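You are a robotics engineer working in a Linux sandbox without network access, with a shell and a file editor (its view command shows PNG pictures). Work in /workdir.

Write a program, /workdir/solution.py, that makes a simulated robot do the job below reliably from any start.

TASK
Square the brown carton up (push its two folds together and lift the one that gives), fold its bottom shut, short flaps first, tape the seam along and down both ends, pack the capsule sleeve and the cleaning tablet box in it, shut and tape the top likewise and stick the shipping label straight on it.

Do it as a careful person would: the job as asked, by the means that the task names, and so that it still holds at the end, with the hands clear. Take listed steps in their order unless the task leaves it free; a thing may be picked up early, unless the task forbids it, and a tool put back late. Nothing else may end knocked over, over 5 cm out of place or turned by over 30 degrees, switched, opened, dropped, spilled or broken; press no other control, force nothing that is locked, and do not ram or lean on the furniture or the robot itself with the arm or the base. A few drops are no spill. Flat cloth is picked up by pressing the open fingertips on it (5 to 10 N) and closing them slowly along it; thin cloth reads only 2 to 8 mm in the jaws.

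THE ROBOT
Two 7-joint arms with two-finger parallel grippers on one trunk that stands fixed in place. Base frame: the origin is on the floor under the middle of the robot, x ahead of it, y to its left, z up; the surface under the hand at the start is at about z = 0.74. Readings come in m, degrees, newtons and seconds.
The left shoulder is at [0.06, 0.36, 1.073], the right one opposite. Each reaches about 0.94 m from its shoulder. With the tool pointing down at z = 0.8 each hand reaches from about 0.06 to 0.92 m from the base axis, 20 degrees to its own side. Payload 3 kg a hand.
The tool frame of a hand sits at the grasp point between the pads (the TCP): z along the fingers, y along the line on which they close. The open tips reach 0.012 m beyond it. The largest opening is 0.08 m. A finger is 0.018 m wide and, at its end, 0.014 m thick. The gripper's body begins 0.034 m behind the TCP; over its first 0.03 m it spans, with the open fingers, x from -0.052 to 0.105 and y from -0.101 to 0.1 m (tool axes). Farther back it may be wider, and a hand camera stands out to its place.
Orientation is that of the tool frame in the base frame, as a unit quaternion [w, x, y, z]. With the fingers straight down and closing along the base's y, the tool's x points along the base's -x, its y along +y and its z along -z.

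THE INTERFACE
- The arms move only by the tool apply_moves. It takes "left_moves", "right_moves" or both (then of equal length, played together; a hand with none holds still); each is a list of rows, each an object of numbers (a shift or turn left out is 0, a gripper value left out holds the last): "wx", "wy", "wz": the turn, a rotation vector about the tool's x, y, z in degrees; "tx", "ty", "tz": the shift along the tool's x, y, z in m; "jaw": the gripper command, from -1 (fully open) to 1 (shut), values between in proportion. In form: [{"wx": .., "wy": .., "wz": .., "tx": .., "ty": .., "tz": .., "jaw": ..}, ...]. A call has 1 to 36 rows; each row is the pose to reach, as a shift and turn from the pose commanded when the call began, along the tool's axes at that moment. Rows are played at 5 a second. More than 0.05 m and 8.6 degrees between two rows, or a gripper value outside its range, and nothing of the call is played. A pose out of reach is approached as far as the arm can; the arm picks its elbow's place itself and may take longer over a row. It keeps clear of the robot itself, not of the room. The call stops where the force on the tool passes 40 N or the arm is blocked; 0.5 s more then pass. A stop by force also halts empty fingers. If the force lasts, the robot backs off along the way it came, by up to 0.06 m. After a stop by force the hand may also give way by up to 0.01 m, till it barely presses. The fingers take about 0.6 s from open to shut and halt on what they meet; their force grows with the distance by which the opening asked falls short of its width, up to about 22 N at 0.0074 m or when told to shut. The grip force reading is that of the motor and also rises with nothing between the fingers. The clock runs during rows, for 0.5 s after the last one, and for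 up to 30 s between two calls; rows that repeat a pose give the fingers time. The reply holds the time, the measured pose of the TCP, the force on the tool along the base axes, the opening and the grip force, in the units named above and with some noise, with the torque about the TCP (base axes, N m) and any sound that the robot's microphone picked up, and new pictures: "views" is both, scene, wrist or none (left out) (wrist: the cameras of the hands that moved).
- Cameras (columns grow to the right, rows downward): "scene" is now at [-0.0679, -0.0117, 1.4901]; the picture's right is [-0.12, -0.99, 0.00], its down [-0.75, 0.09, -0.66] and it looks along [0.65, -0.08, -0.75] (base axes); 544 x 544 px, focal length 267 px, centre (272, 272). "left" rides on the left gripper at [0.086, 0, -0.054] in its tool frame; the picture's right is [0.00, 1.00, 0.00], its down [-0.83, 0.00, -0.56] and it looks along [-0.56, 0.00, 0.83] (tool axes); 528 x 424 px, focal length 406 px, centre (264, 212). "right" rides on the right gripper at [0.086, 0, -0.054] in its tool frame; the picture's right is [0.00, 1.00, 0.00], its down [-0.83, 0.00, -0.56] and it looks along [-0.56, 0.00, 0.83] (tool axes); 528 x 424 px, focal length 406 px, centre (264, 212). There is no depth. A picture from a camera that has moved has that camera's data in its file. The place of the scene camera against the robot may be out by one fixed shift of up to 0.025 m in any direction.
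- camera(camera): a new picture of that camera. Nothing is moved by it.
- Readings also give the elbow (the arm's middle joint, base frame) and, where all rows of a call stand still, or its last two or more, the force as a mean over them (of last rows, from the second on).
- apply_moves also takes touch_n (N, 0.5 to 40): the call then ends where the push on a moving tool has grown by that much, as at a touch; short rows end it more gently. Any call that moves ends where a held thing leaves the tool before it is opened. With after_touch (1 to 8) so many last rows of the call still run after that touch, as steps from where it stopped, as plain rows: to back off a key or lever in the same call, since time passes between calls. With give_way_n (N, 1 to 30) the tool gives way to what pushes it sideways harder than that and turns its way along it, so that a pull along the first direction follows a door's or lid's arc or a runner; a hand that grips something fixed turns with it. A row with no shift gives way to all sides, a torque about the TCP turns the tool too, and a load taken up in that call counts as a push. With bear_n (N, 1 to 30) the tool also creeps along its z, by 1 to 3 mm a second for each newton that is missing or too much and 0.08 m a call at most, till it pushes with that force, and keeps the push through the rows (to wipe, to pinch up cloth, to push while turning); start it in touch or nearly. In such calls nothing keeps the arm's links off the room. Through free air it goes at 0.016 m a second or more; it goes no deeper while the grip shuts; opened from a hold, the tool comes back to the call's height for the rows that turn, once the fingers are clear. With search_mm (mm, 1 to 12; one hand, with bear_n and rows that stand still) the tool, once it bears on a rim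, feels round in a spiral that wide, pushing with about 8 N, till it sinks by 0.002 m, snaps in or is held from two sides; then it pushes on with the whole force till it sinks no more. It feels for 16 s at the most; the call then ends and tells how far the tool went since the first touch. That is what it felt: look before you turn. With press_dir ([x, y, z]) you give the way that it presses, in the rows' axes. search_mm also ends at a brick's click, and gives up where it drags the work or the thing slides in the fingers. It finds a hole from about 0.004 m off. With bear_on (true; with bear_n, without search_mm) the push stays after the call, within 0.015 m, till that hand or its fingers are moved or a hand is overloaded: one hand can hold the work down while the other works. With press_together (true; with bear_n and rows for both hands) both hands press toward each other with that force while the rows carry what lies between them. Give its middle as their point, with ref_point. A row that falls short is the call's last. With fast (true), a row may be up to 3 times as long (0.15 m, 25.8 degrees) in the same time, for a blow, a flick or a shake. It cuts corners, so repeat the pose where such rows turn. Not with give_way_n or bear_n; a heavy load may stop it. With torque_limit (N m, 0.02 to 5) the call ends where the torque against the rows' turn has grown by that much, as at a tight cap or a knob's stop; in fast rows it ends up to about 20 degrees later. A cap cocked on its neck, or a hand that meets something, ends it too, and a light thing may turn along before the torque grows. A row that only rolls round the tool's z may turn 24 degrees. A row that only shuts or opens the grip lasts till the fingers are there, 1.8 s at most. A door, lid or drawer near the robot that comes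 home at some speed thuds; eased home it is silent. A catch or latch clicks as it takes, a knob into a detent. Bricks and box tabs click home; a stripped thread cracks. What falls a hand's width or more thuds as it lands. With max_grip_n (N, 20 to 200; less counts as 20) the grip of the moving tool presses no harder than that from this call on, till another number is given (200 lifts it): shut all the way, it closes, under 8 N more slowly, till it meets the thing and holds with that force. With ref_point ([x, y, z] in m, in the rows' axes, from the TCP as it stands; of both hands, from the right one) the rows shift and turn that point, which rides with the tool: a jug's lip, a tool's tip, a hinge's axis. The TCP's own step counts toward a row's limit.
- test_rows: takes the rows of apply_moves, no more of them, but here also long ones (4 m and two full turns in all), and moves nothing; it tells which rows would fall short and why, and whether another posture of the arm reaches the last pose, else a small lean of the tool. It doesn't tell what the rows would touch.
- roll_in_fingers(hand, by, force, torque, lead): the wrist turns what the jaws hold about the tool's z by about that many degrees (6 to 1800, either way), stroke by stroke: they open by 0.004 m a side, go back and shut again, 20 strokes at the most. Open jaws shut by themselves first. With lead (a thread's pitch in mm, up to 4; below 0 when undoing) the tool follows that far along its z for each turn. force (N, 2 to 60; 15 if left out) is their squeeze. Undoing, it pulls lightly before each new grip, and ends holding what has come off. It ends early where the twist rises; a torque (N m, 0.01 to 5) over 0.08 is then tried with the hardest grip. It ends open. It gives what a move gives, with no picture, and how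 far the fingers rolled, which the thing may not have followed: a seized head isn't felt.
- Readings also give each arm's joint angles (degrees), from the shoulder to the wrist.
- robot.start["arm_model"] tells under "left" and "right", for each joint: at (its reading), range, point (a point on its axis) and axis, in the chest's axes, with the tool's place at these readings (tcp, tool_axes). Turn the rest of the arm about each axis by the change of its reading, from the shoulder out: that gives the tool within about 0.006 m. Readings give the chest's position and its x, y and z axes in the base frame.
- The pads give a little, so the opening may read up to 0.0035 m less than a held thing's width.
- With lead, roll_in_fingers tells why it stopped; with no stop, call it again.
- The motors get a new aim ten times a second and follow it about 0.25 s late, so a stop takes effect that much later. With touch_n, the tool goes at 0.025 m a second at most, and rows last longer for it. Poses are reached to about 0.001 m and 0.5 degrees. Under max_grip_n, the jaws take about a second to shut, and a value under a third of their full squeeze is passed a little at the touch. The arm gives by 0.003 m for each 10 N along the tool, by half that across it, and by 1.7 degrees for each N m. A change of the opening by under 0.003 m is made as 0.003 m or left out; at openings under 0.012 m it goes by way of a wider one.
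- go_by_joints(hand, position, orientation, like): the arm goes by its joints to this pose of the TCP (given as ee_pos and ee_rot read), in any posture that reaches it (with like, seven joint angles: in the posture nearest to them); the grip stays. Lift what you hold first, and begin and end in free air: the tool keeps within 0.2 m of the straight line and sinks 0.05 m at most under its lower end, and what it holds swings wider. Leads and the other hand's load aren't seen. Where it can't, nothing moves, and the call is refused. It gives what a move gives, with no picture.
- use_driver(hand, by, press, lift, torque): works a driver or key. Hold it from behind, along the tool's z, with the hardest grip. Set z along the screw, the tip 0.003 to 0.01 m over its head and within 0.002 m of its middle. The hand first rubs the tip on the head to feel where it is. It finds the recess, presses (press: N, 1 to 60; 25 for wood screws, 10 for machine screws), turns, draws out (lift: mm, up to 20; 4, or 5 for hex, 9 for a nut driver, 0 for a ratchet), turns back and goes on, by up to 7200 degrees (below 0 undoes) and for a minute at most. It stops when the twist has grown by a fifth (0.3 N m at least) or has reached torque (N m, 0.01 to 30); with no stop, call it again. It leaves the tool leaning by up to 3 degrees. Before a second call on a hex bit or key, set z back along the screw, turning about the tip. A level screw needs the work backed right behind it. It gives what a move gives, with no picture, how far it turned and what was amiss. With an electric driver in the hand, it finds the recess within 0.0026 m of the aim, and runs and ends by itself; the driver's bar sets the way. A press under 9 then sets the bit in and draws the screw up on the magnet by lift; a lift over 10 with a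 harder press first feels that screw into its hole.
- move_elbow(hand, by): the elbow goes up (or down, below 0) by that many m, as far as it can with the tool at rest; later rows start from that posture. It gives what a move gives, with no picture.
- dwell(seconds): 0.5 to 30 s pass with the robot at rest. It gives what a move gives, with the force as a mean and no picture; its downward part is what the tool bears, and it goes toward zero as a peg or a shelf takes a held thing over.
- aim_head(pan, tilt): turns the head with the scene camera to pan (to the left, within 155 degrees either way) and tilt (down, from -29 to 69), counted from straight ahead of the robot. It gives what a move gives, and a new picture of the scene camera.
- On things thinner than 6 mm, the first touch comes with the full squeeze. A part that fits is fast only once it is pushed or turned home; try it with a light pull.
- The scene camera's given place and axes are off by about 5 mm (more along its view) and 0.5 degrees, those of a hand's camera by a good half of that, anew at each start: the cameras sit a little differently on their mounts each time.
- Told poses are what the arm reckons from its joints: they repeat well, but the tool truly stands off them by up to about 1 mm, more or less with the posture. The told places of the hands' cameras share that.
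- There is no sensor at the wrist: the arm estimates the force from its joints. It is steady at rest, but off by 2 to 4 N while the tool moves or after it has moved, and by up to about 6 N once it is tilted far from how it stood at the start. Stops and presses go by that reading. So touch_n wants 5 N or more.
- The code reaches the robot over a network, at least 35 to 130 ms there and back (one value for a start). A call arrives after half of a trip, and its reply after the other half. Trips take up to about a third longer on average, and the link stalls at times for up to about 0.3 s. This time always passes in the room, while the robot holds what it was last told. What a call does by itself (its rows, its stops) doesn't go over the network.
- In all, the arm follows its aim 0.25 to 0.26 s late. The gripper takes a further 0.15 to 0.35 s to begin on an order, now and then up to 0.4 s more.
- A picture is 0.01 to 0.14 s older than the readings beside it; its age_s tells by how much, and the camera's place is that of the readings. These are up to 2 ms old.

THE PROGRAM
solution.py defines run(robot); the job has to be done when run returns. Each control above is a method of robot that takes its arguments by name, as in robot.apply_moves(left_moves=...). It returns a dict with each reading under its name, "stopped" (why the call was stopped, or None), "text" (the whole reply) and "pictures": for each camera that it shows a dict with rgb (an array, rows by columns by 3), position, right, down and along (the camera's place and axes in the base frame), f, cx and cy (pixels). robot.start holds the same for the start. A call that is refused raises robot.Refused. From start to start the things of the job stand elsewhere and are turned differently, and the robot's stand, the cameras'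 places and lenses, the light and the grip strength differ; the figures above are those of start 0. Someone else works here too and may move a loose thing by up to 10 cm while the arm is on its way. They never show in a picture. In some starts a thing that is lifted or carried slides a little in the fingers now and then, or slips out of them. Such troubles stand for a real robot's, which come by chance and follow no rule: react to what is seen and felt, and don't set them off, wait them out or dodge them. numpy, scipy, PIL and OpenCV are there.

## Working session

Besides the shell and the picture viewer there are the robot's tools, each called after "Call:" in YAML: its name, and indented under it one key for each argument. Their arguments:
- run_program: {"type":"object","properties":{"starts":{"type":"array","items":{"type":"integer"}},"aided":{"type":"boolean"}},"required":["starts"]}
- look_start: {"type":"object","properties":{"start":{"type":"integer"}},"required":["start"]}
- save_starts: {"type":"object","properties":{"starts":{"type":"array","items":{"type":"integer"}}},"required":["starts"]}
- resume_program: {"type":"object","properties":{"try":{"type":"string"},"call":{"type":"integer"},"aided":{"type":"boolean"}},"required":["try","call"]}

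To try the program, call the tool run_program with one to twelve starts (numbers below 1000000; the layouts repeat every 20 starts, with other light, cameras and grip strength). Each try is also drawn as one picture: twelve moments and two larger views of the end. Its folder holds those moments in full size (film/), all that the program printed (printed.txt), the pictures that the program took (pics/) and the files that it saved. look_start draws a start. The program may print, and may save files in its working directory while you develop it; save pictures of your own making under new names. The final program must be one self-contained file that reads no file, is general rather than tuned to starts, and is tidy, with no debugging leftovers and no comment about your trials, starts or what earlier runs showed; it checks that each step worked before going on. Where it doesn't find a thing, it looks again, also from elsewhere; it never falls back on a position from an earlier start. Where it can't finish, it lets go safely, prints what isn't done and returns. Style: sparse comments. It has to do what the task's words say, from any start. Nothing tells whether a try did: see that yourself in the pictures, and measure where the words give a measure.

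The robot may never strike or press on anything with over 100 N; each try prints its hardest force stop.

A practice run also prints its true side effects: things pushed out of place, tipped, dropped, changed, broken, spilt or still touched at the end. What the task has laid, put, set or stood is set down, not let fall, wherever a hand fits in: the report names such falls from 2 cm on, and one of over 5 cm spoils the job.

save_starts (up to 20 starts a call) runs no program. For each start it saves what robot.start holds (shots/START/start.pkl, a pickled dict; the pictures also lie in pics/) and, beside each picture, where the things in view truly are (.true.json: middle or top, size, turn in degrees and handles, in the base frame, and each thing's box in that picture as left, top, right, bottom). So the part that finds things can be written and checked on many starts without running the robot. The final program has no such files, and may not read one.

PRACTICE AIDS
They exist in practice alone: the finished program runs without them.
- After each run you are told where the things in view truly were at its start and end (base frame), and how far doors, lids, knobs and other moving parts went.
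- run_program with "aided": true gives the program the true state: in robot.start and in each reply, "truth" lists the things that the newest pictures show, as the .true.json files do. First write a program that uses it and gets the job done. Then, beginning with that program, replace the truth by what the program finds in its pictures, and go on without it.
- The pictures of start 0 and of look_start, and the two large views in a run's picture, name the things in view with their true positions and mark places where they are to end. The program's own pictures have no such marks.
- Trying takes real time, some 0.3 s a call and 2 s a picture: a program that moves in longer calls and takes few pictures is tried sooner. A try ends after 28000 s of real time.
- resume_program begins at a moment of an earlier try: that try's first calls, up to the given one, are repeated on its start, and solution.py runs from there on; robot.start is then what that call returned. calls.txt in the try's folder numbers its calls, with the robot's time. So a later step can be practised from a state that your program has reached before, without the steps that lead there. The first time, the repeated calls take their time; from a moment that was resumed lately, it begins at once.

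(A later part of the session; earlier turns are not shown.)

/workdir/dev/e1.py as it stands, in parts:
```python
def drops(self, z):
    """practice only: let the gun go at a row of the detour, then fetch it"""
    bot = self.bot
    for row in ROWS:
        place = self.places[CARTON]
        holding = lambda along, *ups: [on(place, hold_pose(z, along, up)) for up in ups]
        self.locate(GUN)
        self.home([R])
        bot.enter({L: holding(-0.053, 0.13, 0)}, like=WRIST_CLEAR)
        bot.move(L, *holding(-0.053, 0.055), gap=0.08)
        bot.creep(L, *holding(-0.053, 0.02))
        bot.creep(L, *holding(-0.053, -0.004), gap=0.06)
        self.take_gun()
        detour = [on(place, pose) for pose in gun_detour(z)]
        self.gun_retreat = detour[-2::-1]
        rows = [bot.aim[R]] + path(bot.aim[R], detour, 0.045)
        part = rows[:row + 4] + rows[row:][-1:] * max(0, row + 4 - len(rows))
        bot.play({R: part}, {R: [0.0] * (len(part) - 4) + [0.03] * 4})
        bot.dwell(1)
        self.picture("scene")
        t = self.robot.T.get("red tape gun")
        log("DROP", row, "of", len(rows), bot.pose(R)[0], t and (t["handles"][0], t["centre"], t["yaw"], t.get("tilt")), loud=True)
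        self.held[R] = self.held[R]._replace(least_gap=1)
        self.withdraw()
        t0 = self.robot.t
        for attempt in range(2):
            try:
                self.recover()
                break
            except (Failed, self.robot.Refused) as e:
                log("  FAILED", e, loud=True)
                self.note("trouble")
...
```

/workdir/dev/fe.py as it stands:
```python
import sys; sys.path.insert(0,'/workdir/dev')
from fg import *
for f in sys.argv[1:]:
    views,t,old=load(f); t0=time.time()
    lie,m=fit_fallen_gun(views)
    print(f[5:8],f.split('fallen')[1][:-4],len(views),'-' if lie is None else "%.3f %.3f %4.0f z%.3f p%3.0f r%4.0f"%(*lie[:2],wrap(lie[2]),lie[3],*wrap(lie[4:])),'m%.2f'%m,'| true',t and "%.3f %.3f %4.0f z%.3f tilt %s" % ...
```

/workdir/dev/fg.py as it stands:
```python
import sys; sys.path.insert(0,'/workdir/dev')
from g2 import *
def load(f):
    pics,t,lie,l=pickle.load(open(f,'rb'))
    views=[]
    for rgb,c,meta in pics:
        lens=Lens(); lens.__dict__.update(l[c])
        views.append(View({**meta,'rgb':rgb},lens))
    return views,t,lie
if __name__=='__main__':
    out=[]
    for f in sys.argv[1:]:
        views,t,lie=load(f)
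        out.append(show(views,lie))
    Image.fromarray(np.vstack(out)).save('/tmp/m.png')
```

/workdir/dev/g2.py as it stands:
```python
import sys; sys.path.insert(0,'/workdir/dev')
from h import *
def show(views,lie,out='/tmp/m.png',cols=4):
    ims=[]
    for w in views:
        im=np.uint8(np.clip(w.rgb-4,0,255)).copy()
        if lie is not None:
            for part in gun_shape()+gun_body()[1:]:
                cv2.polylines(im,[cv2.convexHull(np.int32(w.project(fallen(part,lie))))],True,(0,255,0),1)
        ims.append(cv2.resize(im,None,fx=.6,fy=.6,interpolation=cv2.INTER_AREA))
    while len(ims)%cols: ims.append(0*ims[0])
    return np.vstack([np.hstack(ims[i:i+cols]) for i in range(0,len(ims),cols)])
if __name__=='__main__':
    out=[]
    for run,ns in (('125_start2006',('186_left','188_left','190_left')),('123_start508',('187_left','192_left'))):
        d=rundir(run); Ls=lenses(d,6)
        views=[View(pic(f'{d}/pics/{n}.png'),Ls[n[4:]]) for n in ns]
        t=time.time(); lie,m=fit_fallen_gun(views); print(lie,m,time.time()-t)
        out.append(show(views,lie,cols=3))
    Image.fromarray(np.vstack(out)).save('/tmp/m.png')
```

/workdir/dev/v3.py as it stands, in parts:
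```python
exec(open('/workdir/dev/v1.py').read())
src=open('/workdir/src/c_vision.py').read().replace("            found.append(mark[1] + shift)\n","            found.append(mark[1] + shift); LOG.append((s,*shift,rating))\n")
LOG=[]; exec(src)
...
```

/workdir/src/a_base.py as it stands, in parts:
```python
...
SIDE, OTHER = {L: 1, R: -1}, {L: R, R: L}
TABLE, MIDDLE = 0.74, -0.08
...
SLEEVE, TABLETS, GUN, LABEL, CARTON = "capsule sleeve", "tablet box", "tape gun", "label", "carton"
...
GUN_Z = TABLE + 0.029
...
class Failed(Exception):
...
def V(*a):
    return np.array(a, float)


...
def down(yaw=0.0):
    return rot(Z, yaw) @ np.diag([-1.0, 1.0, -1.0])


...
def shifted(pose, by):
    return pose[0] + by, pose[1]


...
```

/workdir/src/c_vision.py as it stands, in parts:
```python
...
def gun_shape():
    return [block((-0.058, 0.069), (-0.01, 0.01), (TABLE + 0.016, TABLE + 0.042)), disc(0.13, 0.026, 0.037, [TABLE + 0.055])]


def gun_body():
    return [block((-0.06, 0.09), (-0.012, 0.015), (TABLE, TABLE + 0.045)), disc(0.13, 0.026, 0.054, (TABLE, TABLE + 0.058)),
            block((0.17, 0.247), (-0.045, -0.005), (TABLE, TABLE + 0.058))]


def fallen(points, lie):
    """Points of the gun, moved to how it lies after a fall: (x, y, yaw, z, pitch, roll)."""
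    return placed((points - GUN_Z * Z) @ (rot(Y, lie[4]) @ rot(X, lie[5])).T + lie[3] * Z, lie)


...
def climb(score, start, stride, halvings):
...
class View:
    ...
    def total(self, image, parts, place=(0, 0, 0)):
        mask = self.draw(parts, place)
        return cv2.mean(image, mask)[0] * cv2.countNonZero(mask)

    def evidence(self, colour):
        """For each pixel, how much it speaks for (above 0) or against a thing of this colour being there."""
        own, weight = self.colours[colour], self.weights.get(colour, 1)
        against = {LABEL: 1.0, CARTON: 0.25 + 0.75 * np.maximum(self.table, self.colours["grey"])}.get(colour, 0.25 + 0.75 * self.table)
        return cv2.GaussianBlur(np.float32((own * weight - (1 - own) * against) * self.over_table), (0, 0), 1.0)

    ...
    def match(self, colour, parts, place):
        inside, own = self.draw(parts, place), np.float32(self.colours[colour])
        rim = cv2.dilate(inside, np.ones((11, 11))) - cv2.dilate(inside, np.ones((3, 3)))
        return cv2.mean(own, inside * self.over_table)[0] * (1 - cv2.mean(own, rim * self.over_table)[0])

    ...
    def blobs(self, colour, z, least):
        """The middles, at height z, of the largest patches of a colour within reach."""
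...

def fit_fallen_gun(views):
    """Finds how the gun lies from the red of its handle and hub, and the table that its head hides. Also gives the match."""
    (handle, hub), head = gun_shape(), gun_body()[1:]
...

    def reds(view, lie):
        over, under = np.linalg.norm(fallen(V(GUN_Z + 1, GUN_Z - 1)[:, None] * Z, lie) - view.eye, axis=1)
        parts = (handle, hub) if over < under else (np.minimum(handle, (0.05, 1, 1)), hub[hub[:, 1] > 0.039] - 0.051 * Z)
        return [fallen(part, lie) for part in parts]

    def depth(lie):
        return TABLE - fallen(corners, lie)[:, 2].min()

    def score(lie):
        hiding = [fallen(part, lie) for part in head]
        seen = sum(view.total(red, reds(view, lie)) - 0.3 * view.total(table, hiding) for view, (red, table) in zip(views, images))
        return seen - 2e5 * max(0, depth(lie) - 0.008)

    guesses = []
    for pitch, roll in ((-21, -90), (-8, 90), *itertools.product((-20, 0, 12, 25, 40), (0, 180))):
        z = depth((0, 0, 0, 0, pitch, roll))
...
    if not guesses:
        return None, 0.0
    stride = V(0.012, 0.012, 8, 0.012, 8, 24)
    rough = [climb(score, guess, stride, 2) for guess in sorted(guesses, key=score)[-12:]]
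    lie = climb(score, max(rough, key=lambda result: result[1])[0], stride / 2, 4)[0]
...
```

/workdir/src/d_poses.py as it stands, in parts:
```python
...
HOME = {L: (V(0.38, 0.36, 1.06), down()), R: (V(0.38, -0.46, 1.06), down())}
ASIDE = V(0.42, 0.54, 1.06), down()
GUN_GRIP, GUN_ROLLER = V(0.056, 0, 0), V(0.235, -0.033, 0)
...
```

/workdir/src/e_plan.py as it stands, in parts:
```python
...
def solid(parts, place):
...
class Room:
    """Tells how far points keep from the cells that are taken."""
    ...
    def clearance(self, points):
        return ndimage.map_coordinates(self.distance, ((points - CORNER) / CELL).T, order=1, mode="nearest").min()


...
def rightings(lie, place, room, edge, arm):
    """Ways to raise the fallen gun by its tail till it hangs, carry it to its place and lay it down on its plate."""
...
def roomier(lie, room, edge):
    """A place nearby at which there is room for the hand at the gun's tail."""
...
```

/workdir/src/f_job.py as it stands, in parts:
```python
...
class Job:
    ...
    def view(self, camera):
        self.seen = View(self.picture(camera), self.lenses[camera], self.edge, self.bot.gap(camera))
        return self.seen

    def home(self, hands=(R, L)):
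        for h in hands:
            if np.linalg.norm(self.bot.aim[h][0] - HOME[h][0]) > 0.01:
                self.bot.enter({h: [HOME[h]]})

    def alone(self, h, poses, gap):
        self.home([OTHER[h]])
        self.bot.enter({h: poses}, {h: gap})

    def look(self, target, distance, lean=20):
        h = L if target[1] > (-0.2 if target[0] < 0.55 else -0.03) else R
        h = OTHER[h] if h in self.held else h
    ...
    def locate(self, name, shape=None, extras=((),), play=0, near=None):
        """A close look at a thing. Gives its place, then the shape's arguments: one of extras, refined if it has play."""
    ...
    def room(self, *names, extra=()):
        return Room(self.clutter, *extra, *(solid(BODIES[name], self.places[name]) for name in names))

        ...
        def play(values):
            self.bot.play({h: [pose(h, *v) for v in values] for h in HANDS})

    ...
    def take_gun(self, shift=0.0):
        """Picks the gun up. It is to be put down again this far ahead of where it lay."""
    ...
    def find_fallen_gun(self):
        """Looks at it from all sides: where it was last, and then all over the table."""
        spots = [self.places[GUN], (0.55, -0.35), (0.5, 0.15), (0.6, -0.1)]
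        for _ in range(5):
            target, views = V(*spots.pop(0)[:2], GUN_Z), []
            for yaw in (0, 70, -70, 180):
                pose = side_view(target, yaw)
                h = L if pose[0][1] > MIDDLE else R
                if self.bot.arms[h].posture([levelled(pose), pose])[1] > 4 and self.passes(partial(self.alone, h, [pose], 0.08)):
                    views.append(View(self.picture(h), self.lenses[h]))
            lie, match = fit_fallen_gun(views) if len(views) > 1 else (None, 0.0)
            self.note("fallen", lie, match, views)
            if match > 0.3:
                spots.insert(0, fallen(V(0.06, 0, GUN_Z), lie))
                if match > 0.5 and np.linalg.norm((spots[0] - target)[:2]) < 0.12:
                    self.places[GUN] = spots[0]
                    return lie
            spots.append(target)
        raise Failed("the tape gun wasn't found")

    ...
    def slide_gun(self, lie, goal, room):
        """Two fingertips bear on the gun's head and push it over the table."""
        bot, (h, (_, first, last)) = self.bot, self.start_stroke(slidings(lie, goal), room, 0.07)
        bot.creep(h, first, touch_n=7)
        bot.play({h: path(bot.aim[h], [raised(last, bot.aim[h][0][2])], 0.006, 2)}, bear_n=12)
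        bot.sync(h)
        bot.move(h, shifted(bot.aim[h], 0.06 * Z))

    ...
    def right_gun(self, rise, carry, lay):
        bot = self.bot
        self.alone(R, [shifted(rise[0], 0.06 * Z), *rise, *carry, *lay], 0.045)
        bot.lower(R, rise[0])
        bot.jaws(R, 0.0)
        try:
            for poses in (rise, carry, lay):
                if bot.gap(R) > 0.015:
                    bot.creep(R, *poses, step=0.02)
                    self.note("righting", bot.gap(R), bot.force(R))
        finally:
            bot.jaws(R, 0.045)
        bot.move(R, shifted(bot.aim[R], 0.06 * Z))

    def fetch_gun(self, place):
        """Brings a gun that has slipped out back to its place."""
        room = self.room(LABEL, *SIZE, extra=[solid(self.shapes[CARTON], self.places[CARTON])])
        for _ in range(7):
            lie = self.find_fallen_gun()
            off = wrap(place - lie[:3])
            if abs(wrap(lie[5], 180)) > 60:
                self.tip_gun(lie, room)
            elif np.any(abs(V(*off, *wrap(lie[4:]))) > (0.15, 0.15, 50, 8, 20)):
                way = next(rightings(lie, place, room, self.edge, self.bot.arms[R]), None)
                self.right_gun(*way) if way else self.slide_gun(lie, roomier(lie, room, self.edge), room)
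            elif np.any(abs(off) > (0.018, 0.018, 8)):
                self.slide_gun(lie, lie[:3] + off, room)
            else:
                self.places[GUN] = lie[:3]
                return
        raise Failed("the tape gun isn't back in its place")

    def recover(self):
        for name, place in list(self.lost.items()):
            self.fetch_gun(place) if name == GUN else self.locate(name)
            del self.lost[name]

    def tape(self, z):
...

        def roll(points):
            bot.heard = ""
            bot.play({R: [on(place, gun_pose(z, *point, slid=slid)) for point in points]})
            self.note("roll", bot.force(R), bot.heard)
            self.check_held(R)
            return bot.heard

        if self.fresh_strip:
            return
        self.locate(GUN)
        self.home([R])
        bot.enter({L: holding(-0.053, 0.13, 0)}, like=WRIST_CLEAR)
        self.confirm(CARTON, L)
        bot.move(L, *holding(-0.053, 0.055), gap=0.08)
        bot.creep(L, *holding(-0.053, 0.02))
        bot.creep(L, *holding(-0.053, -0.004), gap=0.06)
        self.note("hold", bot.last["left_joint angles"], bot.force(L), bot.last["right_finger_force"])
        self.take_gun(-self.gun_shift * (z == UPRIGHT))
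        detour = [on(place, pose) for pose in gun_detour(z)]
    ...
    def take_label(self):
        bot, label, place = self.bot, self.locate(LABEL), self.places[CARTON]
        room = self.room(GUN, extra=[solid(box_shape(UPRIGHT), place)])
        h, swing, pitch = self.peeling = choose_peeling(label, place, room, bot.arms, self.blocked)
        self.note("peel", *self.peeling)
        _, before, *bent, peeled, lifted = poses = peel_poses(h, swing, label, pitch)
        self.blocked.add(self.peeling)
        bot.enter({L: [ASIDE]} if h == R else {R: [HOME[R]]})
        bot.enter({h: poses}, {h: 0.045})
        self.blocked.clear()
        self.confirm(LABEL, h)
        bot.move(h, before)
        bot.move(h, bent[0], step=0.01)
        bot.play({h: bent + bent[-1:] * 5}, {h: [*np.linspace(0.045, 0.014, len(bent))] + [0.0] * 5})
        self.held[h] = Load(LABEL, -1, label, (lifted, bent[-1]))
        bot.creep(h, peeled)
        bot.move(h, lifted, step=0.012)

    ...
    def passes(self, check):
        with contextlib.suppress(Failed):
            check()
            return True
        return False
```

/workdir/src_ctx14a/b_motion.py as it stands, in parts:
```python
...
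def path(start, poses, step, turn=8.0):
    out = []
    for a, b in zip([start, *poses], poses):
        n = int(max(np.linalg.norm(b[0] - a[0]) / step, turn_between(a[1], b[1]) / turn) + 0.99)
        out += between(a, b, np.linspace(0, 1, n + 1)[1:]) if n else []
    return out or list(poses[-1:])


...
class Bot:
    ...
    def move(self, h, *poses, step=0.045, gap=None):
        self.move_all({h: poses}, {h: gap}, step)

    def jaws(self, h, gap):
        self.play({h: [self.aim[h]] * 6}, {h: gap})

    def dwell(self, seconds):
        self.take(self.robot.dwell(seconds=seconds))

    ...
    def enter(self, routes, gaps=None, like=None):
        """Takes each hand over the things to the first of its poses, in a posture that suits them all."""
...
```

Call:
resume_program:
  try: "125_start2019"
  call: 106
  aided: true

```text
start 2019: the program ran to its end; ended at 824 s after 297 calls; force stops 2, the hardest at 54 N; side effects: none; picture: runs/130_start2019/film.png
truly, at the start (base frame, m): brown carton middle [0.487, 0.054, 0.742], turned -67.0 degrees; capsule sleeve middle [0.706, 0.147, 0.76], turned -70.0 degrees; brown carton inside top [0.446, 0.037, 0.813], turned -67.0 degrees; cleaning tablet box middle [0.697, -0.166, 0.757], turned 49.0 degrees; shipping label middle [0.539, 0.261, 0.815], turned -57.0 degrees; label feeder middle [0.561, 0.275, 0.777], turned -57.0 degrees; brown carton back bottom flap middle [0.463, -0.108, 0.751], turned to 0.0 degrees (shut 90.0, open 0.0); brown carton back wall middle [0.542, -0.074, 0.751], turned to 178.0 degrees (shut 90.0, open 0.0); red tape gun middle [0.576, -0.333, 0.769], turned 3.0 degrees; long dark post middle [0.665, 0.505, 0.832], turned -90.0 degrees; brown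 carton back top flap middle [0.622, -0.04, 0.751], turned to 0.0 degrees (shut 90.0, open 0.0); brown carton front bottom flap middle [0.408, 0.02, 0.742], turned to 0.0 degrees (shut 90.0, open 0.0); brown carton left top flap middle [0.551, 0.115, 0.748], turned to 0.0 degrees (shut 90.0, open 0.0); long dark post middle [0.665, 0.555, 0.832], turned -90.0 degrees; brown carton left bottom flap middle [0.4, 0.049, 0.748], turned to 0.0 degrees (shut 90.0, open 0.0); brass thumb nut middle [0.585, 0.51, 0.75], turned -90.0 degrees
truly, at the end (base frame, m): brown carton middle [0.346, -0.058, 0.861], turned -86.0 degrees; capsule sleeve middle [0.44, 0.381, 0.76], turned -90.0 degrees; brown carton inside top [0.417, -0.053, 0.906], turned -86.0 degrees; cleaning tablet box middle [0.747, -0.204, 0.757], turned 144.0 degrees; shipping label middle [0.539, 0.261, 0.815], turned -57.0 degrees; folded orange t-shirt middle [0.572, -0.536, 0.791], turned -90.0 degrees; label feeder middle [0.561, 0.275, 0.777], turned -57.0 degrees; folded orange t-shirt middle [0.572, -0.54, 0.771], turned -89.0 degrees; red tape gun middle [0.459, -0.247, 0.789], turned 21.0 degrees; brown carton right wall middle [0.424, -0.158, 0.861], turned to 87.2 degrees (shut 90.0, open 0.0); folded orange t-shirt middle [0.571, -0.534, 0.75], turned -91.0 degrees; brown carton right bottom flap middle [0.423, -0.122, 0.908], turned to 90.8 degrees (shut 90.0, open 0.0); brown carton left wall middle [0.411, 0.045, 0.861], turned to 87.2 degrees (shut 90.0, open 0.0); brown carton left bottom flap middle [0.412, 0.01, 0.907], turned to 91.9 degrees (shut 90.0, open 0.0); brass thumb nut middle [0.585, 0.51, 0.75], turned -90.0 degrees; long dark post middle [0.665, 0.555, 0.832], turned -90.0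 degrees
truly, parts that move: brown carton back bottom flap turns from 90 (shut) to 0 (open) degrees: 0 at the start, 0 to 90.3 on the way, 53.2 at the end; brown carton back wall turns from 90 (shut) to 0 (open) degrees: 178 at the start, 92.3 to 178 on the way, 92.8 at the end; brown carton back top flap turns from 90 (shut) to 0 (open) degrees: 0 at the start, -0.1 to 1.3 on the way, -0.1 at the end; brown carton front bottom flap turns from 90 (shut) to 0 (open) degrees: 0 at the start, 0 to 90.4 on the way, 53.2 at the end; brown carton left top flap turns from 90 (shut) to 0 (open) degrees: 0 at the start, 0 to 0 on the way, 0 at the end; brown carton left bottom flap turns from 90 (shut) to 0 (open) degrees: 0 at the start, 0 to 91.9 on the way, 91.9 at the end; brown carton right bottom flap turns from 90 (shut) to 0 (open) degrees: 90.8 at the start, 90.8 to 90.9 on the way, 90.8 at the end; brown carton left wall turns from 90 (shut) to 0 (open) degrees: 87.4 at the start, 87.2 to 87.7 on the way, 87.2 at the end
y', 'take']
[(array([ 0.424, -0.116,  0.931]), [93.0, 18.5, -35.5, 133.1, 32.4, 5.1, -14.6]), (array([ 0.538, -0.212,  1.065]), [1.3, 9.2, 13.9, 105.5, 4.7, 92.5, 14.1])]
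  SLID 239 gun [-59. -29. 283.] [-55. -32. 284.] 5.0 90
  SLID 240 gun [-55. -32. 284.] [-64. -29. 303.] 5.0 90
  SLID 241 gun [-64. -29. 303.] [-51. 101. 287.] 5.0 90
  SLID 243 gun [-51. 101. 287.] [189. 123. 173.] 5.0 90
  SLID 244 gun [189. 123. 173.] [ 81. 115. -21.] 21.0 90
  SLID 245 gun [ 81. 115. -21.] [ 75. 116. -44.] 21.0 90
  car 0.418 -0.057 [ 3.6 85.  50. ] m0.80 err 1 -1 -0.0 bb53 bt-0 bw93 lb92 lw87
  tap 0.726 -0.142 [30.6] m0.00 err 354 139 9.6 
  ! refused go_by_joints right it found no way there; nothing moved
  ! 264 right hand out of reach, approached as far as the arm can: row 11 (row 11: the arm would meet the robot's body; short by 0.006 m and 0.0 degrees)
Trouble in the step 'tape the bottom': the tape gun wasn't found
  TROUBLE c280 ['drops', 'locate', 'search']
[(array([0.38, 0.36, 1.06]), [-1.1, -41.5, 1.0, 157.9, 0.7, 63.8, -0.6]), (array([ 0.577, -0.146,  1.058]), [3.6, 9.7, 16.2, 106.9, 8.8, 75.2, 13.2])]
  car 0.418 -0.057 [ 3.4 85.  50. ] m0.81 err 1 -1 -0.2 bb53 bw93 lb92 lw87
  tap 0.726 -0.142 [27.6] m0.00 err 354 139 6.6 
Trouble in the step 'tape the bottom': the tape gun wasn't found
  TROUBLE c307 ['drops', 'locate', 'search']
[(array([0.38, 0.36, 1.06]), [-0.9, -41.8, 1.0, 158.2, 0.6, 63.6, -0.7]), (array([ 0.577, -0.145,  1.058]), [4.4, 9.7, 15.5, 106.9, 8.8, 75.4, 13.1])]
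  car 0.417 -0.057 [ 3.2 85.  50. ] m0.81 err 0 -1 -0.5 bb53 bw93 lb92 lw87
  tap 0.718 -0.134 [36.6] m0.00 err 346 147 15.6 
  tap 0.383 -0.280 [10.5] m0.29 err 11 1 -10.5 
Trouble in the step 'tape the bottom': the tape gun wasn't found
  TROUBLE c348 ['drops', 'locate', 'search']
[(array([0.38, 0.36, 1.06]), [-0.9, -41.5, 0.8, 157.9, 0.6, 63.9, -0.7]), (array([ 0.578, -0.145,  1.058]), [5.3, 9.8, 14.6, 106.7, 8.7, 75.4, 13.1])]
  car 0.417 -0.057 [ 3.2 85.  50. ] m0.80 err 0 -1 -0.5 bb53 bw93 lb92 lw87
  tap 0.718 -0.134 [33.6] m0.00 err 346 147 12.6 
  tap 0.383 -0.280 [10.5] m0.29 err 11 1 -10.5 
  tap 0.384 -0.282 [13.2] m0.32 err 12 -1 -7.8 
  tap 0.392 -0.274 [-158.9] m0.35 err 20 7 0.1 
Trouble in the step 'tape the bottom': the tape gun doesn't look as it should
  TROUBLE c400 ['drops', 'locate']
[(array([ 0.216, -0.118,  1.058]), [47.7, -7.1, 18.9, 129.0, 21.3, 59.3, 51.5]), (array([ 0.38 , -0.461,  1.059]), [-11.6, -38.1, -5.6, 155.7, -3.9, 62.8, -14.3])]
GAVE UP 6
```

```bash
cd /workdir && head -48 runs/130_start2019/printed.txt | cut -c1-210; ls runs/130_start2019/pics | grep scene
```

```text
6 tape the bottom t0 c106
  tap 0.483 -0.357 [3.7] m0.88 err -0 -2 0.7 
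  confirm tap [-5 0 0] 0.8329
  ! 125 heard: thud
  SLID 125 gun [-36.  17.  13.] [-244.   51.  178.] -13.0 176
DROP 14 of 24 [0.494 0.089 1.065] ([0.459, 0.176, 0.761], [0.546, 0.137, 0.767], -13.0, 176)
  fallen 147 0.458 0.175 -14 z0.765 p-1 r177 m0.73 3 | true 0.459 0.176 -13 z0.761 tilt 176
  ! 154 right hand out of reach, approached as far as the arm can: row 11 (row 11: the arm would meet the other arm; short by 0.008 m and 0.0 degrees)
  ! 154 stopped in row 12 (right hand): the force on the tool passed its limit at 54 N (the readings are fro
  FAILED the arm was stopped: stopped in row 12 (right hand): the force on the tool passed its limit at 54 N (the readings are from after the stop) (hand on the other arm); the commanded pose is now the measure
  TROUBLE c154 ['recover', 'fetch_gun', 'right_gun', 'alone', 'enter', 'move_all', 'play', 'take']
[(array([0.38 , 0.361, 1.06 ]), [-3.0, -41.8, 2.8, 158.1, 1.8, 63.6, -1.7]), (array([0.424, 0.157, 1.03 ]), [51.9, 14.4, 7.7, 107.9, -25.6, 55.0, -92.4])]
  fallen 170 0.458 0.176 -14 z0.762 p-2 r177 m0.89 4 | true 0.459 0.176 -13 z0.761 tilt 176
  MOVED gun calls 179 180 t457 [0.546 0.137 0.767] [0.651 0.032 0.911] tcp 0.13>0.14
  righting 0.0220 [-1 0 -5]
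  MOVED gun calls 180 181 t465 [0.651 0.032 0.911] [ 0.67  -0.231  0.954] tcp 0.14>0.14
  MOVED gun calls 181 182 t468 [ 0.67  -0.231  0.954] [ 0.675 -0.328  0.955] tcp 0.14>0.14
  righting 0.0220 [ 0 0 -5]
  MOVED gun calls 182 183 t473 [ 0.675 -0.328  0.955] [ 0.588 -0.334  0.769] tcp 0.14>0.14
  righting 0.0220 [-2 0 0]
  fallen 200 - m0.00 4 | true None
  fallen 216 0.495 -0.358 4 z0.770 p1 r2 m0.92 4 | true 0.495 -0.357 3 z0.769 tilt 0
  fetched in 170 s
  car 0.421 -0.062 [ 0.3 85.  50. ] m0.92 err 1 0 0.1 bb53 bw93 lb92 lw87
  tap 0.494 -0.358 [3.6] m0.88 err -1 -1 0.6 
  confirm tap [-0.75 0.  0. ] 0.7893
  ! 238 heard: thud
  ! 238 stopped in row 12 (left hand): the force on the tool passed its limit at 40 N (the readings are from
  MOVED tab calls 237 238 t587 [ 0.705 -0.219  0.757] [ 0.747 -0.204  0.757] tcp 0.31>0.37
  SLID 238 gun [-36.  18.  13.] [-59. -29. 283.] 6.0 90
Trouble in the step 'tape the bottom': the arm was stopped: stopped in row 12 (left hand): the force on the tool passed its limit at 40 N (the readings are from after the stop); the commanded pose is now the me
  TROUBLE c238 ['drops', 'play', 'take']
[(array([ 0.424, -0.116,  0.931]), [93.0, 18.5, -35.5, 133.1, 32.4, 5.1, -14.6]), (array([ 0.538, -0.212,  1.065]), [1.3, 9.2, 13.9, 105.5, 4.7, 92.5, 14.1])]
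  SLID 239 gun [-59. -29. 283.] [-55. -32. 284.] 5.0 90
  SLID 240 gun [-55. -32. 284.] [-64. -29. 303.] 5.0 90
  SLID 241 gun [-64. -29. 303.] [-51. 101. 287.] 5.0 90
  SLID 243 gun [-51. 101. 287.] [189. 123. 173.] 5.0 90
  SLID 244 gun [189. 123. 173.] [ 81. 115. -21.] 21.0 90
  SLID 245 gun [ 81. 115. -21.] [ 75. 116. -44.] 21.0 90
  car 0.418 -0.057 [ 3.6 85.  50. ] m0.80 err 1 -1 -0.0 bb53 bt-0 bw93 lb92 lw87
  tap 0.726 -0.142 [30.6] m0.00 err 354 139 9.6 
  ! refused go_by_joints right it found no way there; nothing moved
  ! 264 right hand out of reach, approached as far as the arm can: row 11 (row 11: the arm would meet the robot's body; short by 0.006 m and 0.0 degrees)
Trouble in the step 'tape the bottom': the tape gun wasn't found
  TROUBLE c280 ['drops', 'locate', 'search']
[(array([0.38, 0.36, 1.06]), [-1.1, -41.5, 1.0, 157.9, 0.7, 63.8, -0.6]), (array([ 0.577, -0.146,  1.058]), [3.6, 9.7, 16.2, 106.9, 8.8, 75.2, 13.2])]
  car 0.418 -0.057 [ 3.4 85.  50. ] m0.81 err 1 -1 -0.2 bb53 bw93 lb92 lw87
  tap 0.726 -0.142 [27.6] m0.00 err 354 139 6.6 
158_scene.json
158_scene.png
188_scene.json
188_scene.png
279_scene.json
279_scene.png
324_scene.json
324_scene.png
352_scene.json
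352_scene.png
394_scene.json
394_scene.png
447_scene.json
447_scene.png
```

```bash
cd /workdir && python - <<'EOF'
p='src/f_job.py'; s=open(p).read()
s=s.replace('''    def alone(self, h, poses, gap):
        self.home([OTHER[h]])
        self.bot.enter({h: poses}, {h: gap})
''','''    def alone(self, h, poses, gap):
        other = OTHER[h]
        near = min(np.linalg.norm((at - HOME[other][0])[:2]) for at, _ in poses) < 0.3
        self.home([other], ASIDE if near else HOME)
        self.bot.enter({h: poses}, {h: gap})
''')
s=s.replace('''    def home(self, hands=(R, L)):
        for h in hands:
            if np.linalg.norm(self.bot.aim[h][0] - HOME[h][0]) > 0.01:
                self.bot.enter({h: [HOME[h]]})
''','''    def home(self, hands=(R, L), poses=HOME):
        for h in hands:
            if np.linalg.norm(self.bot.aim[h][0] - poses[h][0]) > 0.01:
                self.bot.enter({h: [poses[h]]})
''')
s=s.replace('''        bot.enter({L: [ASIDE]} if h == R else {R: [HOME[R]]})
''','''        self.home([OTHER[h]], ASIDE if h == R else HOME)
''')
s=s.replace('''                way = next(rightings(lie, place, room, self.edge, self.bot.arms[R]), None)
                self.right_gun(*way) if way else self.slide_gun(lie, roomier(lie, room, self.edge), room)
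''','''                way = next(rightings(lie, place, room, self.edge, self.bot.arms[R]), None)
                self.right_gun(*way) if way else self.slide_gun(lie, roomier(lie, room, self.edge), room)
''')
s=s.replace('''            bot.jaws(R, 0.045)
        bot.move(R, shifted(bot.aim[R], 0.06 * Z))
''','''            bot.jaws(R, 0.045)
            self.places[GUN] = bot.aim[R][0] + 0.1 * X
        bot.move(R, shifted(bot.aim[R], 0.06 * Z))
''')
s=s.replace('''        if self.fresh_strip:
            return
        self.locate(GUN)
''','''        if self.fresh_strip:
            return
        self.see_gun()
''')
s=s.replace('''            self.locate(GUN)
            self.take_gun(shifts[0])''','''            self.see_gun()
            self.take_gun(shifts[0])''')
s=s.replace('''    def recover(self):''','''    def see_gun(self):
        place = self.places[GUN]
        if not self.passes(partial(self.locate, GUN)):
            self.lost[GUN] = place
            raise Failed("the tape gun doesn't lie as it did")

    def recover(self):''')
open(p,'w').write(s)
p='src/d_poses.py'; s=open(p).read()
s=s.replace('ASIDE = V(0.42, 0.54, 1.06), down()','ASIDE = {L: (V(0.42, 0.54, 1.06), down()), R: (V(0.42, -0.6, 1.06), down())}')
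open(p,'w').write(s)
p='dev/drop.py'; s=open(p).read()
s=s.replace('''        bot.play({R: part}, {R: [0.0] * (len(part) - 4) + [0.03] * 4})
        bot.dwell(1)
''','''        self.passes(lambda: bot.play({R: part}, {R: [0.0] * (len(part) - 4) + [0.03] * 4}))
        self.passes(lambda: bot.jaws(R, 0.0))
''').replace("        self.held[R] = self.held[R]._replace(least_gap=1)\n","").replace("self.locate(GUN)","self.see_gun()")
open(p,'w').write(s)
EOF
(cat dev/drop.py; echo "ROWS = (8, 11, 6, 17)") > dev/e1.py; ./x.sh dev/e1.py 6 7 125_start2019
```

```text
125_start2019 call 106
```

Call:
resume_program:
  try: "125_start2019"
  call: 106
  aided: true

```text
start 2019: the program ran to its end; ended at 1122 s after 336 calls; force stops 2, the hardest at 40 N; side effects: none; picture: runs/131_start2019/film.png
truly, at the start (base frame, m): brown carton middle [0.487, 0.054, 0.742], turned -67.0 degrees; capsule sleeve middle [0.706, 0.147, 0.76], turned -70.0 degrees; brown carton inside top [0.446, 0.037, 0.813], turned -67.0 degrees; cleaning tablet box middle [0.697, -0.166, 0.757], turned 49.0 degrees; shipping label middle [0.539, 0.261, 0.815], turned -57.0 degrees; label feeder middle [0.561, 0.275, 0.777], turned -57.0 degrees; brown carton back bottom flap middle [0.463, -0.108, 0.751], turned to 0.0 degrees (shut 90.0, open 0.0); brown carton back wall middle [0.542, -0.074, 0.751], turned to 178.0 degrees (shut 90.0, open 0.0); red tape gun middle [0.576, -0.333, 0.769], turned 3.0 degrees; long dark post middle [0.665, 0.505, 0.832], turned -90.0 degrees; brown carton back top flap middle [0.622, -0.04, 0.751], turned to 0.0 degrees (shut 90.0, open 0.0); brown carton front bottom flap middle [0.408, 0.02, 0.742], turned to 0.0 degrees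 (shut 90.0, open 0.0); brown carton left top flap middle [0.551, 0.115, 0.748], turned to 0.0 degrees (shut 90.0, open 0.0); long dark post middle [0.665, 0.555, 0.832], turned -90.0 degrees; brown carton left bottom flap middle [0.4, 0.049, 0.748], turned to 0.0 degrees (shut 90.0, open 0.0); brass thumb nut middle [0.585, 0.51, 0.75], turned -90.0 degrees
truly, at the end (base frame, m): brown carton middle [0.337, -0.064, 0.861], turned -84.0 degrees; capsule sleeve middle [0.44, 0.381, 0.76], turned -90.0 degrees; brown carton inside top [0.409, -0.057, 0.906], turned -84.0 degrees; cleaning tablet box middle [0.761, -0.218, 0.757], turned 157.0 degrees; shipping label middle [0.539, 0.261, 0.815], turned -57.0 degrees; folded orange t-shirt middle [0.572, -0.537, 0.791], turned -90.0 degrees; label feeder middle [0.561, 0.275, 0.777], turned -57.0 degrees; folded orange t-shirt middle [0.573, -0.542, 0.771], turned -89.0 degrees; brown carton right wall middle [0.419, -0.162, 0.861], turned to 87.2 degrees (shut 90.0, open 0.0); brown carton right bottom flap middle [0.417, -0.127, 0.907], turned to 91.5 degrees (shut 90.0, open 0.0); folded orange t-shirt middle [0.571, -0.535, 0.75], turned -91.0 degrees; brown carton left wall middle [0.4, 0.041, 0.861], turned to 87.2 degrees (shut 90.0, open 0.0); brown carton left bottom flap middle [0.401, 0.005, 0.907], turned to 91.9 degrees (shut 90.0, open 0.0); brass thumb nut middle [0.585, 0.51, 0.75], turned -90.0 degrees; brown carton right top flap middle [0.419, -0.162, 0.779], turned to 0.0 degrees (shut 90.0, open 0.0); long dark post middle [0.665, 0.555, 0.832], turned -90.0 degrees
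truly, parts that move: brown carton back bottom flap turns from 90 (shut) to 0 (open) degrees: 0 at the start, 0 to 90.6 on the way, 53.1 at the end; brown carton back wall turns from 90 (shut) to 0 (open) degrees: 178 at the start, 92.2 to 178 on the way, 92.8 at the end; brown carton back top flap turns from 90 (shut) to 0 (open) degrees: 0 at the start, -2 to 1.8 on the way, -0 at the end; brown carton front bottom flap turns from 90 (shut) to 0 (open) degrees: 0 at the start, 0 to 90.4 on the way, 53 at the end; brown carton left top flap turns from 90 (shut) to 0 (open) degrees: 0 at the start, 0 to 0 on the way, -0 at the end; brown carton left bottom flap turns from 90 (shut) to 0 (open) degrees: 0 at the start, 0 to 92 on the way, 91.9 at the end; brown carton right bottom flap turns from 90 (shut) to 0 (open) degrees: 90.8 at the start, 90.7 to 96.1 on the way, 91.5 at the end; brown carton left wall turns from 90 (shut) to 0 (open) degrees: 87.4 at the start, 87.2 to 87.8 on the way, 87.2 at the end
3.7])]
  fallen 334 0.404 -0.237 35 z0.763 p-2 r177 m0.87 4 | true 0.405 -0.235 35 z0.761 tilt 176
  MOVED gun calls 337 338 t871 [ 0.492 -0.197  0.767] [ 0.65  -0.086  0.911] tcp 0.13>0.14
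  righting 0.0220 [-2 -1 -5]
  MOVED gun calls 338 339 t879 [ 0.65  -0.086  0.911] [ 0.705 -0.329  0.951] tcp 0.14>0.14
  righting 0.0220 [-2 -2 -5]
  MOVED gun calls 340 341 t886 [ 0.7   -0.33   0.953] [ 0.613 -0.336  0.769] tcp 0.14>0.14
  righting 0.0220 [-1 0 0]
  fallen 356 0.521 -0.361 4 z0.770 p1 r0 m0.92 4 | true 0.521 -0.359 4 z0.769 tilt 0
  fetched in 133 s
  car 0.408 -0.045 [ 4.4 85.  50. ] m0.92 err -1 1 0.1 bb53 bw93 lb92 lw87
  confirm car [ 0 -9 0] 0.9498
  car 0.425 -0.069 [-2.7 85.  50. ] m0.93 err -0 0 -0.4 bb53 bw93 lb92 lw87
  tap 0.520 -0.360 [4.1] m0.89 err -1 -1 0.1 
  confirm tap [-3 0 0] 0.8318
  ! 384 stopped in row 10 (right hand): the force on the tool changed by as much as was asked; the commanded
  ! 387 heard: thud
  ! 387 stopped in row 13 (right hand): the held thing left the tool; the commanded pose is now the measured
  SLID 387 gun [-36.  17.  16.] [-220.   20.  183.] 4.0 90
DROP 17 of 24 [ 0.535 -0.1    1.065] ([0.554, -0.093, 0.813], [0.648, -0.086, 0.801], 4.0, 90)
  fallen 410 0.563 -0.094 -176 z0.809 p6 r105 m0.69 4 | true 0.551 -0.093 4 z0.807 tilt 90
  ! 412 stopped in row 2 (right hand): the force on the tool changed by as much as was asked; the commanded 
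  FAILED the right hand met something
  TROUBLE c412 ['recover', 'fetch_gun', 'tip_gun', 'lower']
[(array([0.38 , 0.359, 1.06 ]), [-1.9, -41.8, 1.9, 158.2, 1.2, 63.5, -1.0]), (array([ 0.425, -0.089,  0.925]), [43.9, -3.5, -7.0, 149.1, -8.2, 29.1, 39.6])]
  fallen 431 0.562 -0.090 2 z0.776 p-18 r-90 m0.64 4 | true 0.550 -0.088 2 z0.772 tilt 90
  ! 435 the right forearm leant on something, up to 45 N
  ! 435 stopped in row 18 (right hand): the arm was blocked (forearm on something outside); the commanded po
  MOVED gun calls 434 435 t1109 [ 0.643 -0.086  0.789] [ 0.645 -0.043  0.8  ] tcp 0.05>0.05
  FAILED the arm was stopped: stopped in row 18 (right hand): the arm was blocked (forearm on something outside); the commanded pose is now the measured one
  TROUBLE c436 ['recover', 'fetch_gun', 'tip_gun', 'creep', 'play', 'take']
[(array([0.38, 0.36, 1.06]), [-1.3, -41.5, 1.3, 158.0, 0.8, 63.6, -0.6]), (array([ 0.682, -0.021,  0.829]), [63.3, 58.6, -35.2, 80.4, -15.6, 57.9, 42.5])]
  MOVED gun calls 437 438 t1114 [ 0.642 -0.04   0.791] [ 0.645 -0.015  0.767] tcp 0.06>0.27
END 7
```

```bash
cd /workdir && head -50 runs/131_start2019/printed.txt | cut -c1-190; python dev/fg.py runs/131_start2019/fallen410.pkl runs/131_start2019/fallen431.pkl
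```

```text
6 tape the bottom t0 c106
  tap 0.482 -0.357 [3.4] m0.88 err -1 -2 0.4 
  confirm tap [0. 0. 0.] 0.7752
  ! 125 heard: thud
  ! 125 stopped in row 12 (left hand): the force on the tool passed its limit at 40 N (the readings are from
  MOVED tab calls 124 125 t342 [ 0.705 -0.219  0.757] [ 0.761 -0.218  0.757] tcp 0.31>0.38
  SLID 125 gun [-36.  17.  12.] [-113.  -29.  254.] 81.0 90
  SLID 126 gun [-113.  -29.  254.] [-111.  -24.  255.] 81.0 90
DROP 8 of 24 [ 0.536 -0.223  1.066] ([0.501, -0.34, 0.772], [0.516, -0.247, 0.789], 81.0, 90)
  fallen 147 0.502 -0.341 81 z0.773 p-19 r-90 m0.80 4 | true 0.501 -0.340 81 z0.772 tilt 90
  MOVED gun calls 150 151 t403 [ 0.515 -0.247  0.789] [ 0.555 -0.254  0.795] tcp 0.04>0.04
  MOVED gun calls 152 153 t407 [ 0.559 -0.255  0.788] [ 0.585 -0.267  0.769] tcp 0.05>0.10
  fallen 165 0.561 -0.361 66 z0.769 p1 r2 m0.92 4 | true 0.561 -0.359 65 z0.769 tilt 0
  ! 167 stopped in row 17 (right hand): the force on the tool changed by as much as was asked; the commanded
  MOVED gun calls 167 168 t449 [ 0.585 -0.267  0.769] [ 0.587 -0.188  0.769] tcp 0.05>0.05
  fallen 180 0.563 -0.282 66 z0.769 p1 r0 m0.92 4 | true 0.563 -0.280 65 z0.769 tilt 0
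  MOVED gun calls 183 184 t499 [ 0.587 -0.188  0.769] [ 0.666 -0.011  0.912] tcp 0.13>0.14
  righting 0.0220 [ 0 -2 -5]
  MOVED gun calls 184 185 t504 [ 0.666 -0.011  0.912] [ 0.675 -0.327  0.95 ] tcp 0.14>0.14
  righting 0.0220 [-1 0 -7]
  MOVED gun calls 185 186 t510 [ 0.675 -0.327  0.95 ] [ 0.591 -0.333  0.772] tcp 0.14>0.15
  righting 0.0218 [-2 0 7]
  fallen 200 0.497 -0.359 4 z0.770 p1 r2 m0.92 4 | true 0.497 -0.357 3 z0.769 tilt 0
  fetched in 178 s
  car 0.423 -0.064 [-1.7 85.  50. ] m0.93 err -0 0 -0.0 bb53 bw93 lb92 lw87
  tap 0.497 -0.359 [3.3] m0.89 err -0 -2 0.3 
  confirm tap [-2 0 0] 0.8148
  ! 219 stopped in row 10 (right hand): the force on the tool changed by as much as was asked; the commanded
  ! 222 heard: thud
  SLID 222 gun [-36.  17.  16.] [-178.  -53.  243.] 104.0 176
DROP 11 of 24 [0.535 0.004 1.065] ([0.584, -0.147, 0.761], [0.578, -0.053, 0.767], 104.0, 176)
  fallen 247 0.584 -0.149 104 z0.762 p-3 r-180 m0.88 4 | true 0.585 -0.147 104 z0.761 tilt 176
  MOVED gun calls 254 255 t665 [ 0.579 -0.053  0.767] [0.53  0.154 0.909] tcp 0.13>0.14
  righting 0.0220 [-2 -1 -4]
  MOVED gun calls 255 256 t673 [0.53  0.154 0.909] [ 0.715 -0.317  0.953] tcp 0.14>0.14
  MOVED gun calls 256 257 t674 [ 0.715 -0.317  0.953] [ 0.691 -0.33   0.956] tcp 0.14>0.14
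  righting 0.0220 [-1 -1 -5]
  MOVED gun calls 257 258 t680 [ 0.691 -0.33   0.956] [ 0.603 -0.335  0.769] tcp 0.14>0.14
  righting 0.0220 [-2 0 5]
  fallen 273 0.510 -0.359 4 z0.769 p1 r0 m0.92 4 | true 0.510 -0.358 4 z0.769 tilt 0
  fetched in 100 s
  car 0.418 -0.060 [ 1.5 85.  50. ] m0.92 err 0 0 0.3 bb53 bw93 lb92 lw87
  tap 0.510 -0.359 [4.] m0.89 err -0 -1 0.0 
  confirm tap [-3 0 0] 0.8183
  ! 295 heard: thud
  ! 295 stopped in row 10 (left hand): the force on the tool passed its limit at 40 N (the readings are from
  SLID 295 gun [-36.  18.  13.] [-109.   27.  276.] 39.0 175
  SLID 296 gun [-109.   27.  276.] [-106.   36.  281.] 39.0 174
DROP 6 of 24 [ 0.541 -0.237  1.066] ([0.425, -0.25, 0.761], [0.508, -0.205, 0.767], 39.0, 176)
  fallen 317 0.415 -0.245 37 z0.765 p-1 r174 m0.85 4 | true 0.409 -0.237 36 z0.761 tilt 175
```

View /tmp/m.png

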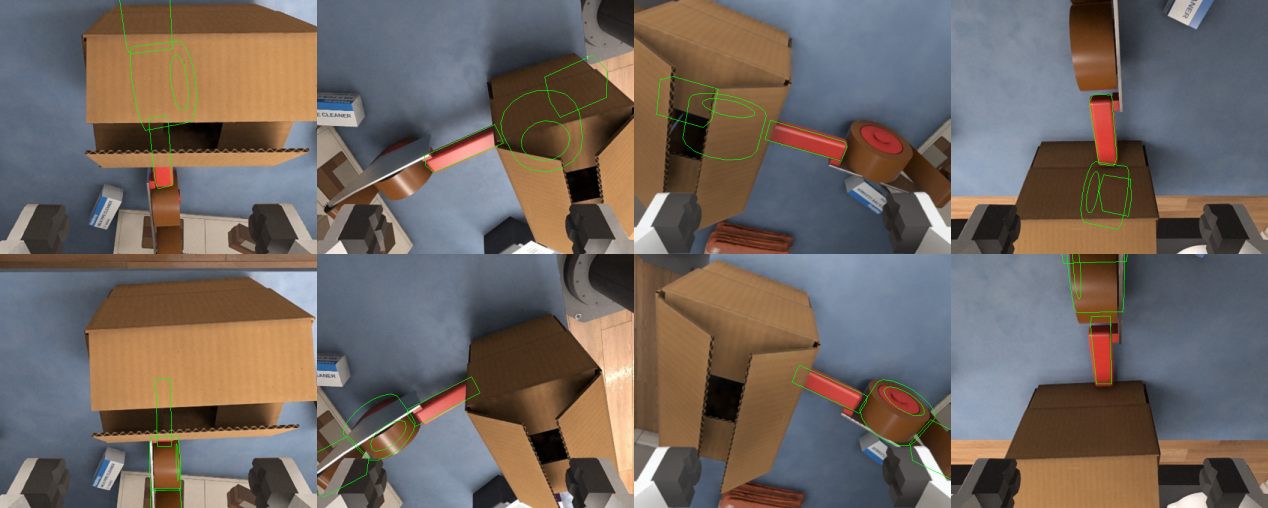

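```bash
cd /workdir && python - <<'EOF'
p='src/c_vision.py'; s=open(p).read()
a=s.index("def fit_fallen_gun(")
s=s[:a]+'''def fit_fallen_gun(views, room):
    """Finds how the gun lies from the red of its handle and hub, and the table that its head hides. Also gives the match."""
    (handle, hub), head = gun_shape(), gun_body()[1:]
    images, corners = [(view.evidence("red"), np.float32(view.table)) for view in views], np.vstack([handle, *head])

    def reds(view, lie):
        over, under = np.linalg.norm(fallen(V(GUN_Z + 1, GUN_Z - 1)[:, None] * Z, lie) - view.eye, axis=1)
        parts = (handle, hub) if over < under else (np.minimum(handle, (0.05, 1, 1)), hub[hub[:, 1] > 0.039] - 0.051 * Z)
        return [fallen(part, lie) for part in parts]

    def score(lie):
        hiding, points = [fallen(part, lie) for part in head], fallen(corners, lie)
        seen = sum(view.total(red, reds(view, lie)) - 0.3 * view.total(table, hiding) for view, (red, table) in zip(views, images))
        return seen - 2e5 * max(0, TABLE - 0.008 - points[:, 2].min(), -0.015 - room.clearance(points))

    def best(guesses, stride=V(0.012, 0.012, 8, 0.012, 8, 24)):
        return max((climb(score, guess, stride, 2) for guess in sorted(guesses, key=score)[-7:]), key=lambda result: result[1])[0]

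    guesses = []
    for pitch, roll in ((-21, -90), (-8, 90), *itertools.product((-20, 0, 12, 25, 40), (0, 180))):
        z = TABLE - fallen(corners, (0, 0, 0, 0, pitch, roll))[:, 2].min()
        guesses += [V(*at[:2], yaw, z, pitch, roll) for view in views for at in view.blobs("red", z, 0.0006) for yaw in range(0, 360, 15)]
    if not guesses:
        return None, 0.0
    x, y, yaw, z, pitch, roll = best(guesses)
    lie = best([V(x, y, yaw + 90 - 90 * s, z, s * pitch, roll + turn) for s in (1, -1) for turn in (0, 90, 180, 270)])
    lie = climb(score, lie, (0.006, 0.006, 4, 0.006, 4, 12), 4)[0]
    return lie, sorted(view.match("red", reds(view, lie)[:1], (0, 0, 0)) for view in views)[-2]
'''
open(p,'w').write(s)
p='src/f_job.py'; s=open(p).read()
s=s.replace('''        spots = [self.places[GUN], (0.55, -0.35), (0.5, 0.15), (0.6, -0.1)]
''','''        spots = [self.places[GUN], (0.55, -0.35), (0.5, 0.15), (0.62, -0.1), (0.5, -0.55)]
        carton = Room(solid(self.shapes[CARTON][:1], self.places[CARTON]))
''').replace("fit_fallen_gun(views) if","fit_fallen_gun(views, carton) if").replace("        for _ in range(5):\n            target, views","        for _ in range(7):\n            target, views")
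open(p,'w').write(s)
p='dev/fe.py'; s=open(p).read()
s=s.replace("lie,m=fit_fallen_gun(views)","st=pickle.load(open(sorted(glob.glob(os.path.dirname(f)+'/state*.pkl'))[0],'rb'))['job']; lie,m=fit_fallen_gun(views,Room(solid(st['shapes'][CARTON][:1],st['places'][CARTON])))")
open(p,'w').write(s)
EOF
python dev/fe.py runs/131_start2019/fallen{147,247,317,410,431}.pkl runs/129_start2019/fallen{146,247}.pkl runs/128_start2019/fallen{146,152,330}.pkl runs/127_start2019/fallen{145,212,242}.pkl; sed -n 50,56p runs/131_start2019/printed.txt | cut -c1-200; ls runs | tail -60 | tr '\n' ' '
```

```text
131 147 4 0.502 -0.341   81 z0.773 p-19 r -90 m0.80 | true 0.501 -0.340   81 z0.772 tilt 90 3.8s
131 247 4 0.584 -0.149  104 z0.762 p -3 r-180 m0.88 | true 0.585 -0.147  104 z0.761 tilt 176 3.6s
131 317 4 0.413 -0.247   38 z0.766 p -2 r 178 m0.84 | true 0.409 -0.237   36 z0.761 tilt 175 4.0s
131 410 4 0.560 -0.095    4 z0.808 p -3 r -90 m0.62 | true 0.551 -0.093    4 z0.807 tilt 90 3.8s
131 431 4 0.562 -0.090    2 z0.776 p-18 r -90 m0.64 | true 0.550 -0.088    2 z0.772 tilt 90 3.6s
129 146 4 0.584 -0.382   76 z0.768 p  0 r   0 m0.86 | true 0.583 -0.380   75 z0.769 tilt 0 4.9s
129 247 3 0.441 0.235  -34 z0.763 p -2 r-180 m0.82 | true 0.440 0.237  -33 z0.761 tilt 176 2.5s
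128 146 4 0.680 -0.295  144 z0.773 p-19 r -87 m0.76 | true 0.681 -0.295  145 z0.772 tilt 90 4.0s
128 152 3 0.674 -0.294  142 z0.778 p-16 r -84 m0.76 | true 0.681 -0.295  145 z0.772 tilt 90 3.0s
128 330 4 0.625 -0.268  165 z0.772 p-19 r -81 m0.78 | true 0.625 -0.267  168 z0.772 tilt 90 4.4s
127 145 4 0.475 -0.410    6 z0.769 p -1 r 165 m0.91 | true 0.475 -0.409    7 z0.766 tilt 165 4.4s
127 212 4 0.514 -0.381   75 z0.772 p-20 r -90 m0.71 | true 0.516 -0.380   77 z0.772 tilt 90 4.2s
127 242 4 0.500 -0.377   75 z0.772 p-20 r -88 m0.86 | true 0.500 -0.376   75 z0.772 tilt 90 4.0s
  fallen 317 0.415 -0.245 37 z0.765 p-1 r174 m0.85 4 | true 0.409 -0.237 36 z0.761 tilt 175
  ! 319 stopped in row 10 (right hand): the force on the tool changed by as much as was asked; the commanded
  FAILED the right hand met something
  TROUBLE c319 ['recover', 'fetch_gun', 'right_gun', 'lower']
[(array([0.38, 0.36, 1.06]), [-2.3, -41.9, 2.2, 158.3, 1.7, 63.4, -1.6]), (array([ 0.388, -0.266,  0.788]), [7.3, 10.1, 5.9, 164.7, -10.4, 5.3, -13.7])]
  fallen 334 0.404 -0.237 35 z0.763 p-2 r177 m0.87 4 | true 0.405 -0.235 35 z0.761 tilt 176
  MOVED gun calls 337 338 t871 [ 0.492 -0.197  0.767] [ 0.65  -0.086  0.911] tcp 0.13>0.14
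106_start215 106_start216 106_start218 106_start219 107_start301 107_start307 107_start315 107_start319 108_start1016 108_start1018 109_start1016 110_start1016 111_start1016 112_start1016 113_start1016 114_start405 114_start406 114_start408 114_start409 114_start410 114_start411 114_start413 114_start414 115_start413 116_start413 117_start400 117_start402 117_start403 117_start404 117_start408 117_start409 118_start404 119_start404 120_start408 121_start408 122_start413 123_start504 123_start508 123_start512 123_start516 123_start517 123_start518 124_start2001 124_start2004 124_start2006 124_start2008 124_start2013 124_start2019 125_start2004 125_start2006 125_start2008 125_start2019 126_start2004 126_start2008 126_start517 127_start2019 128_start2019 129_start2019 130_start2019 131_start2019 
```

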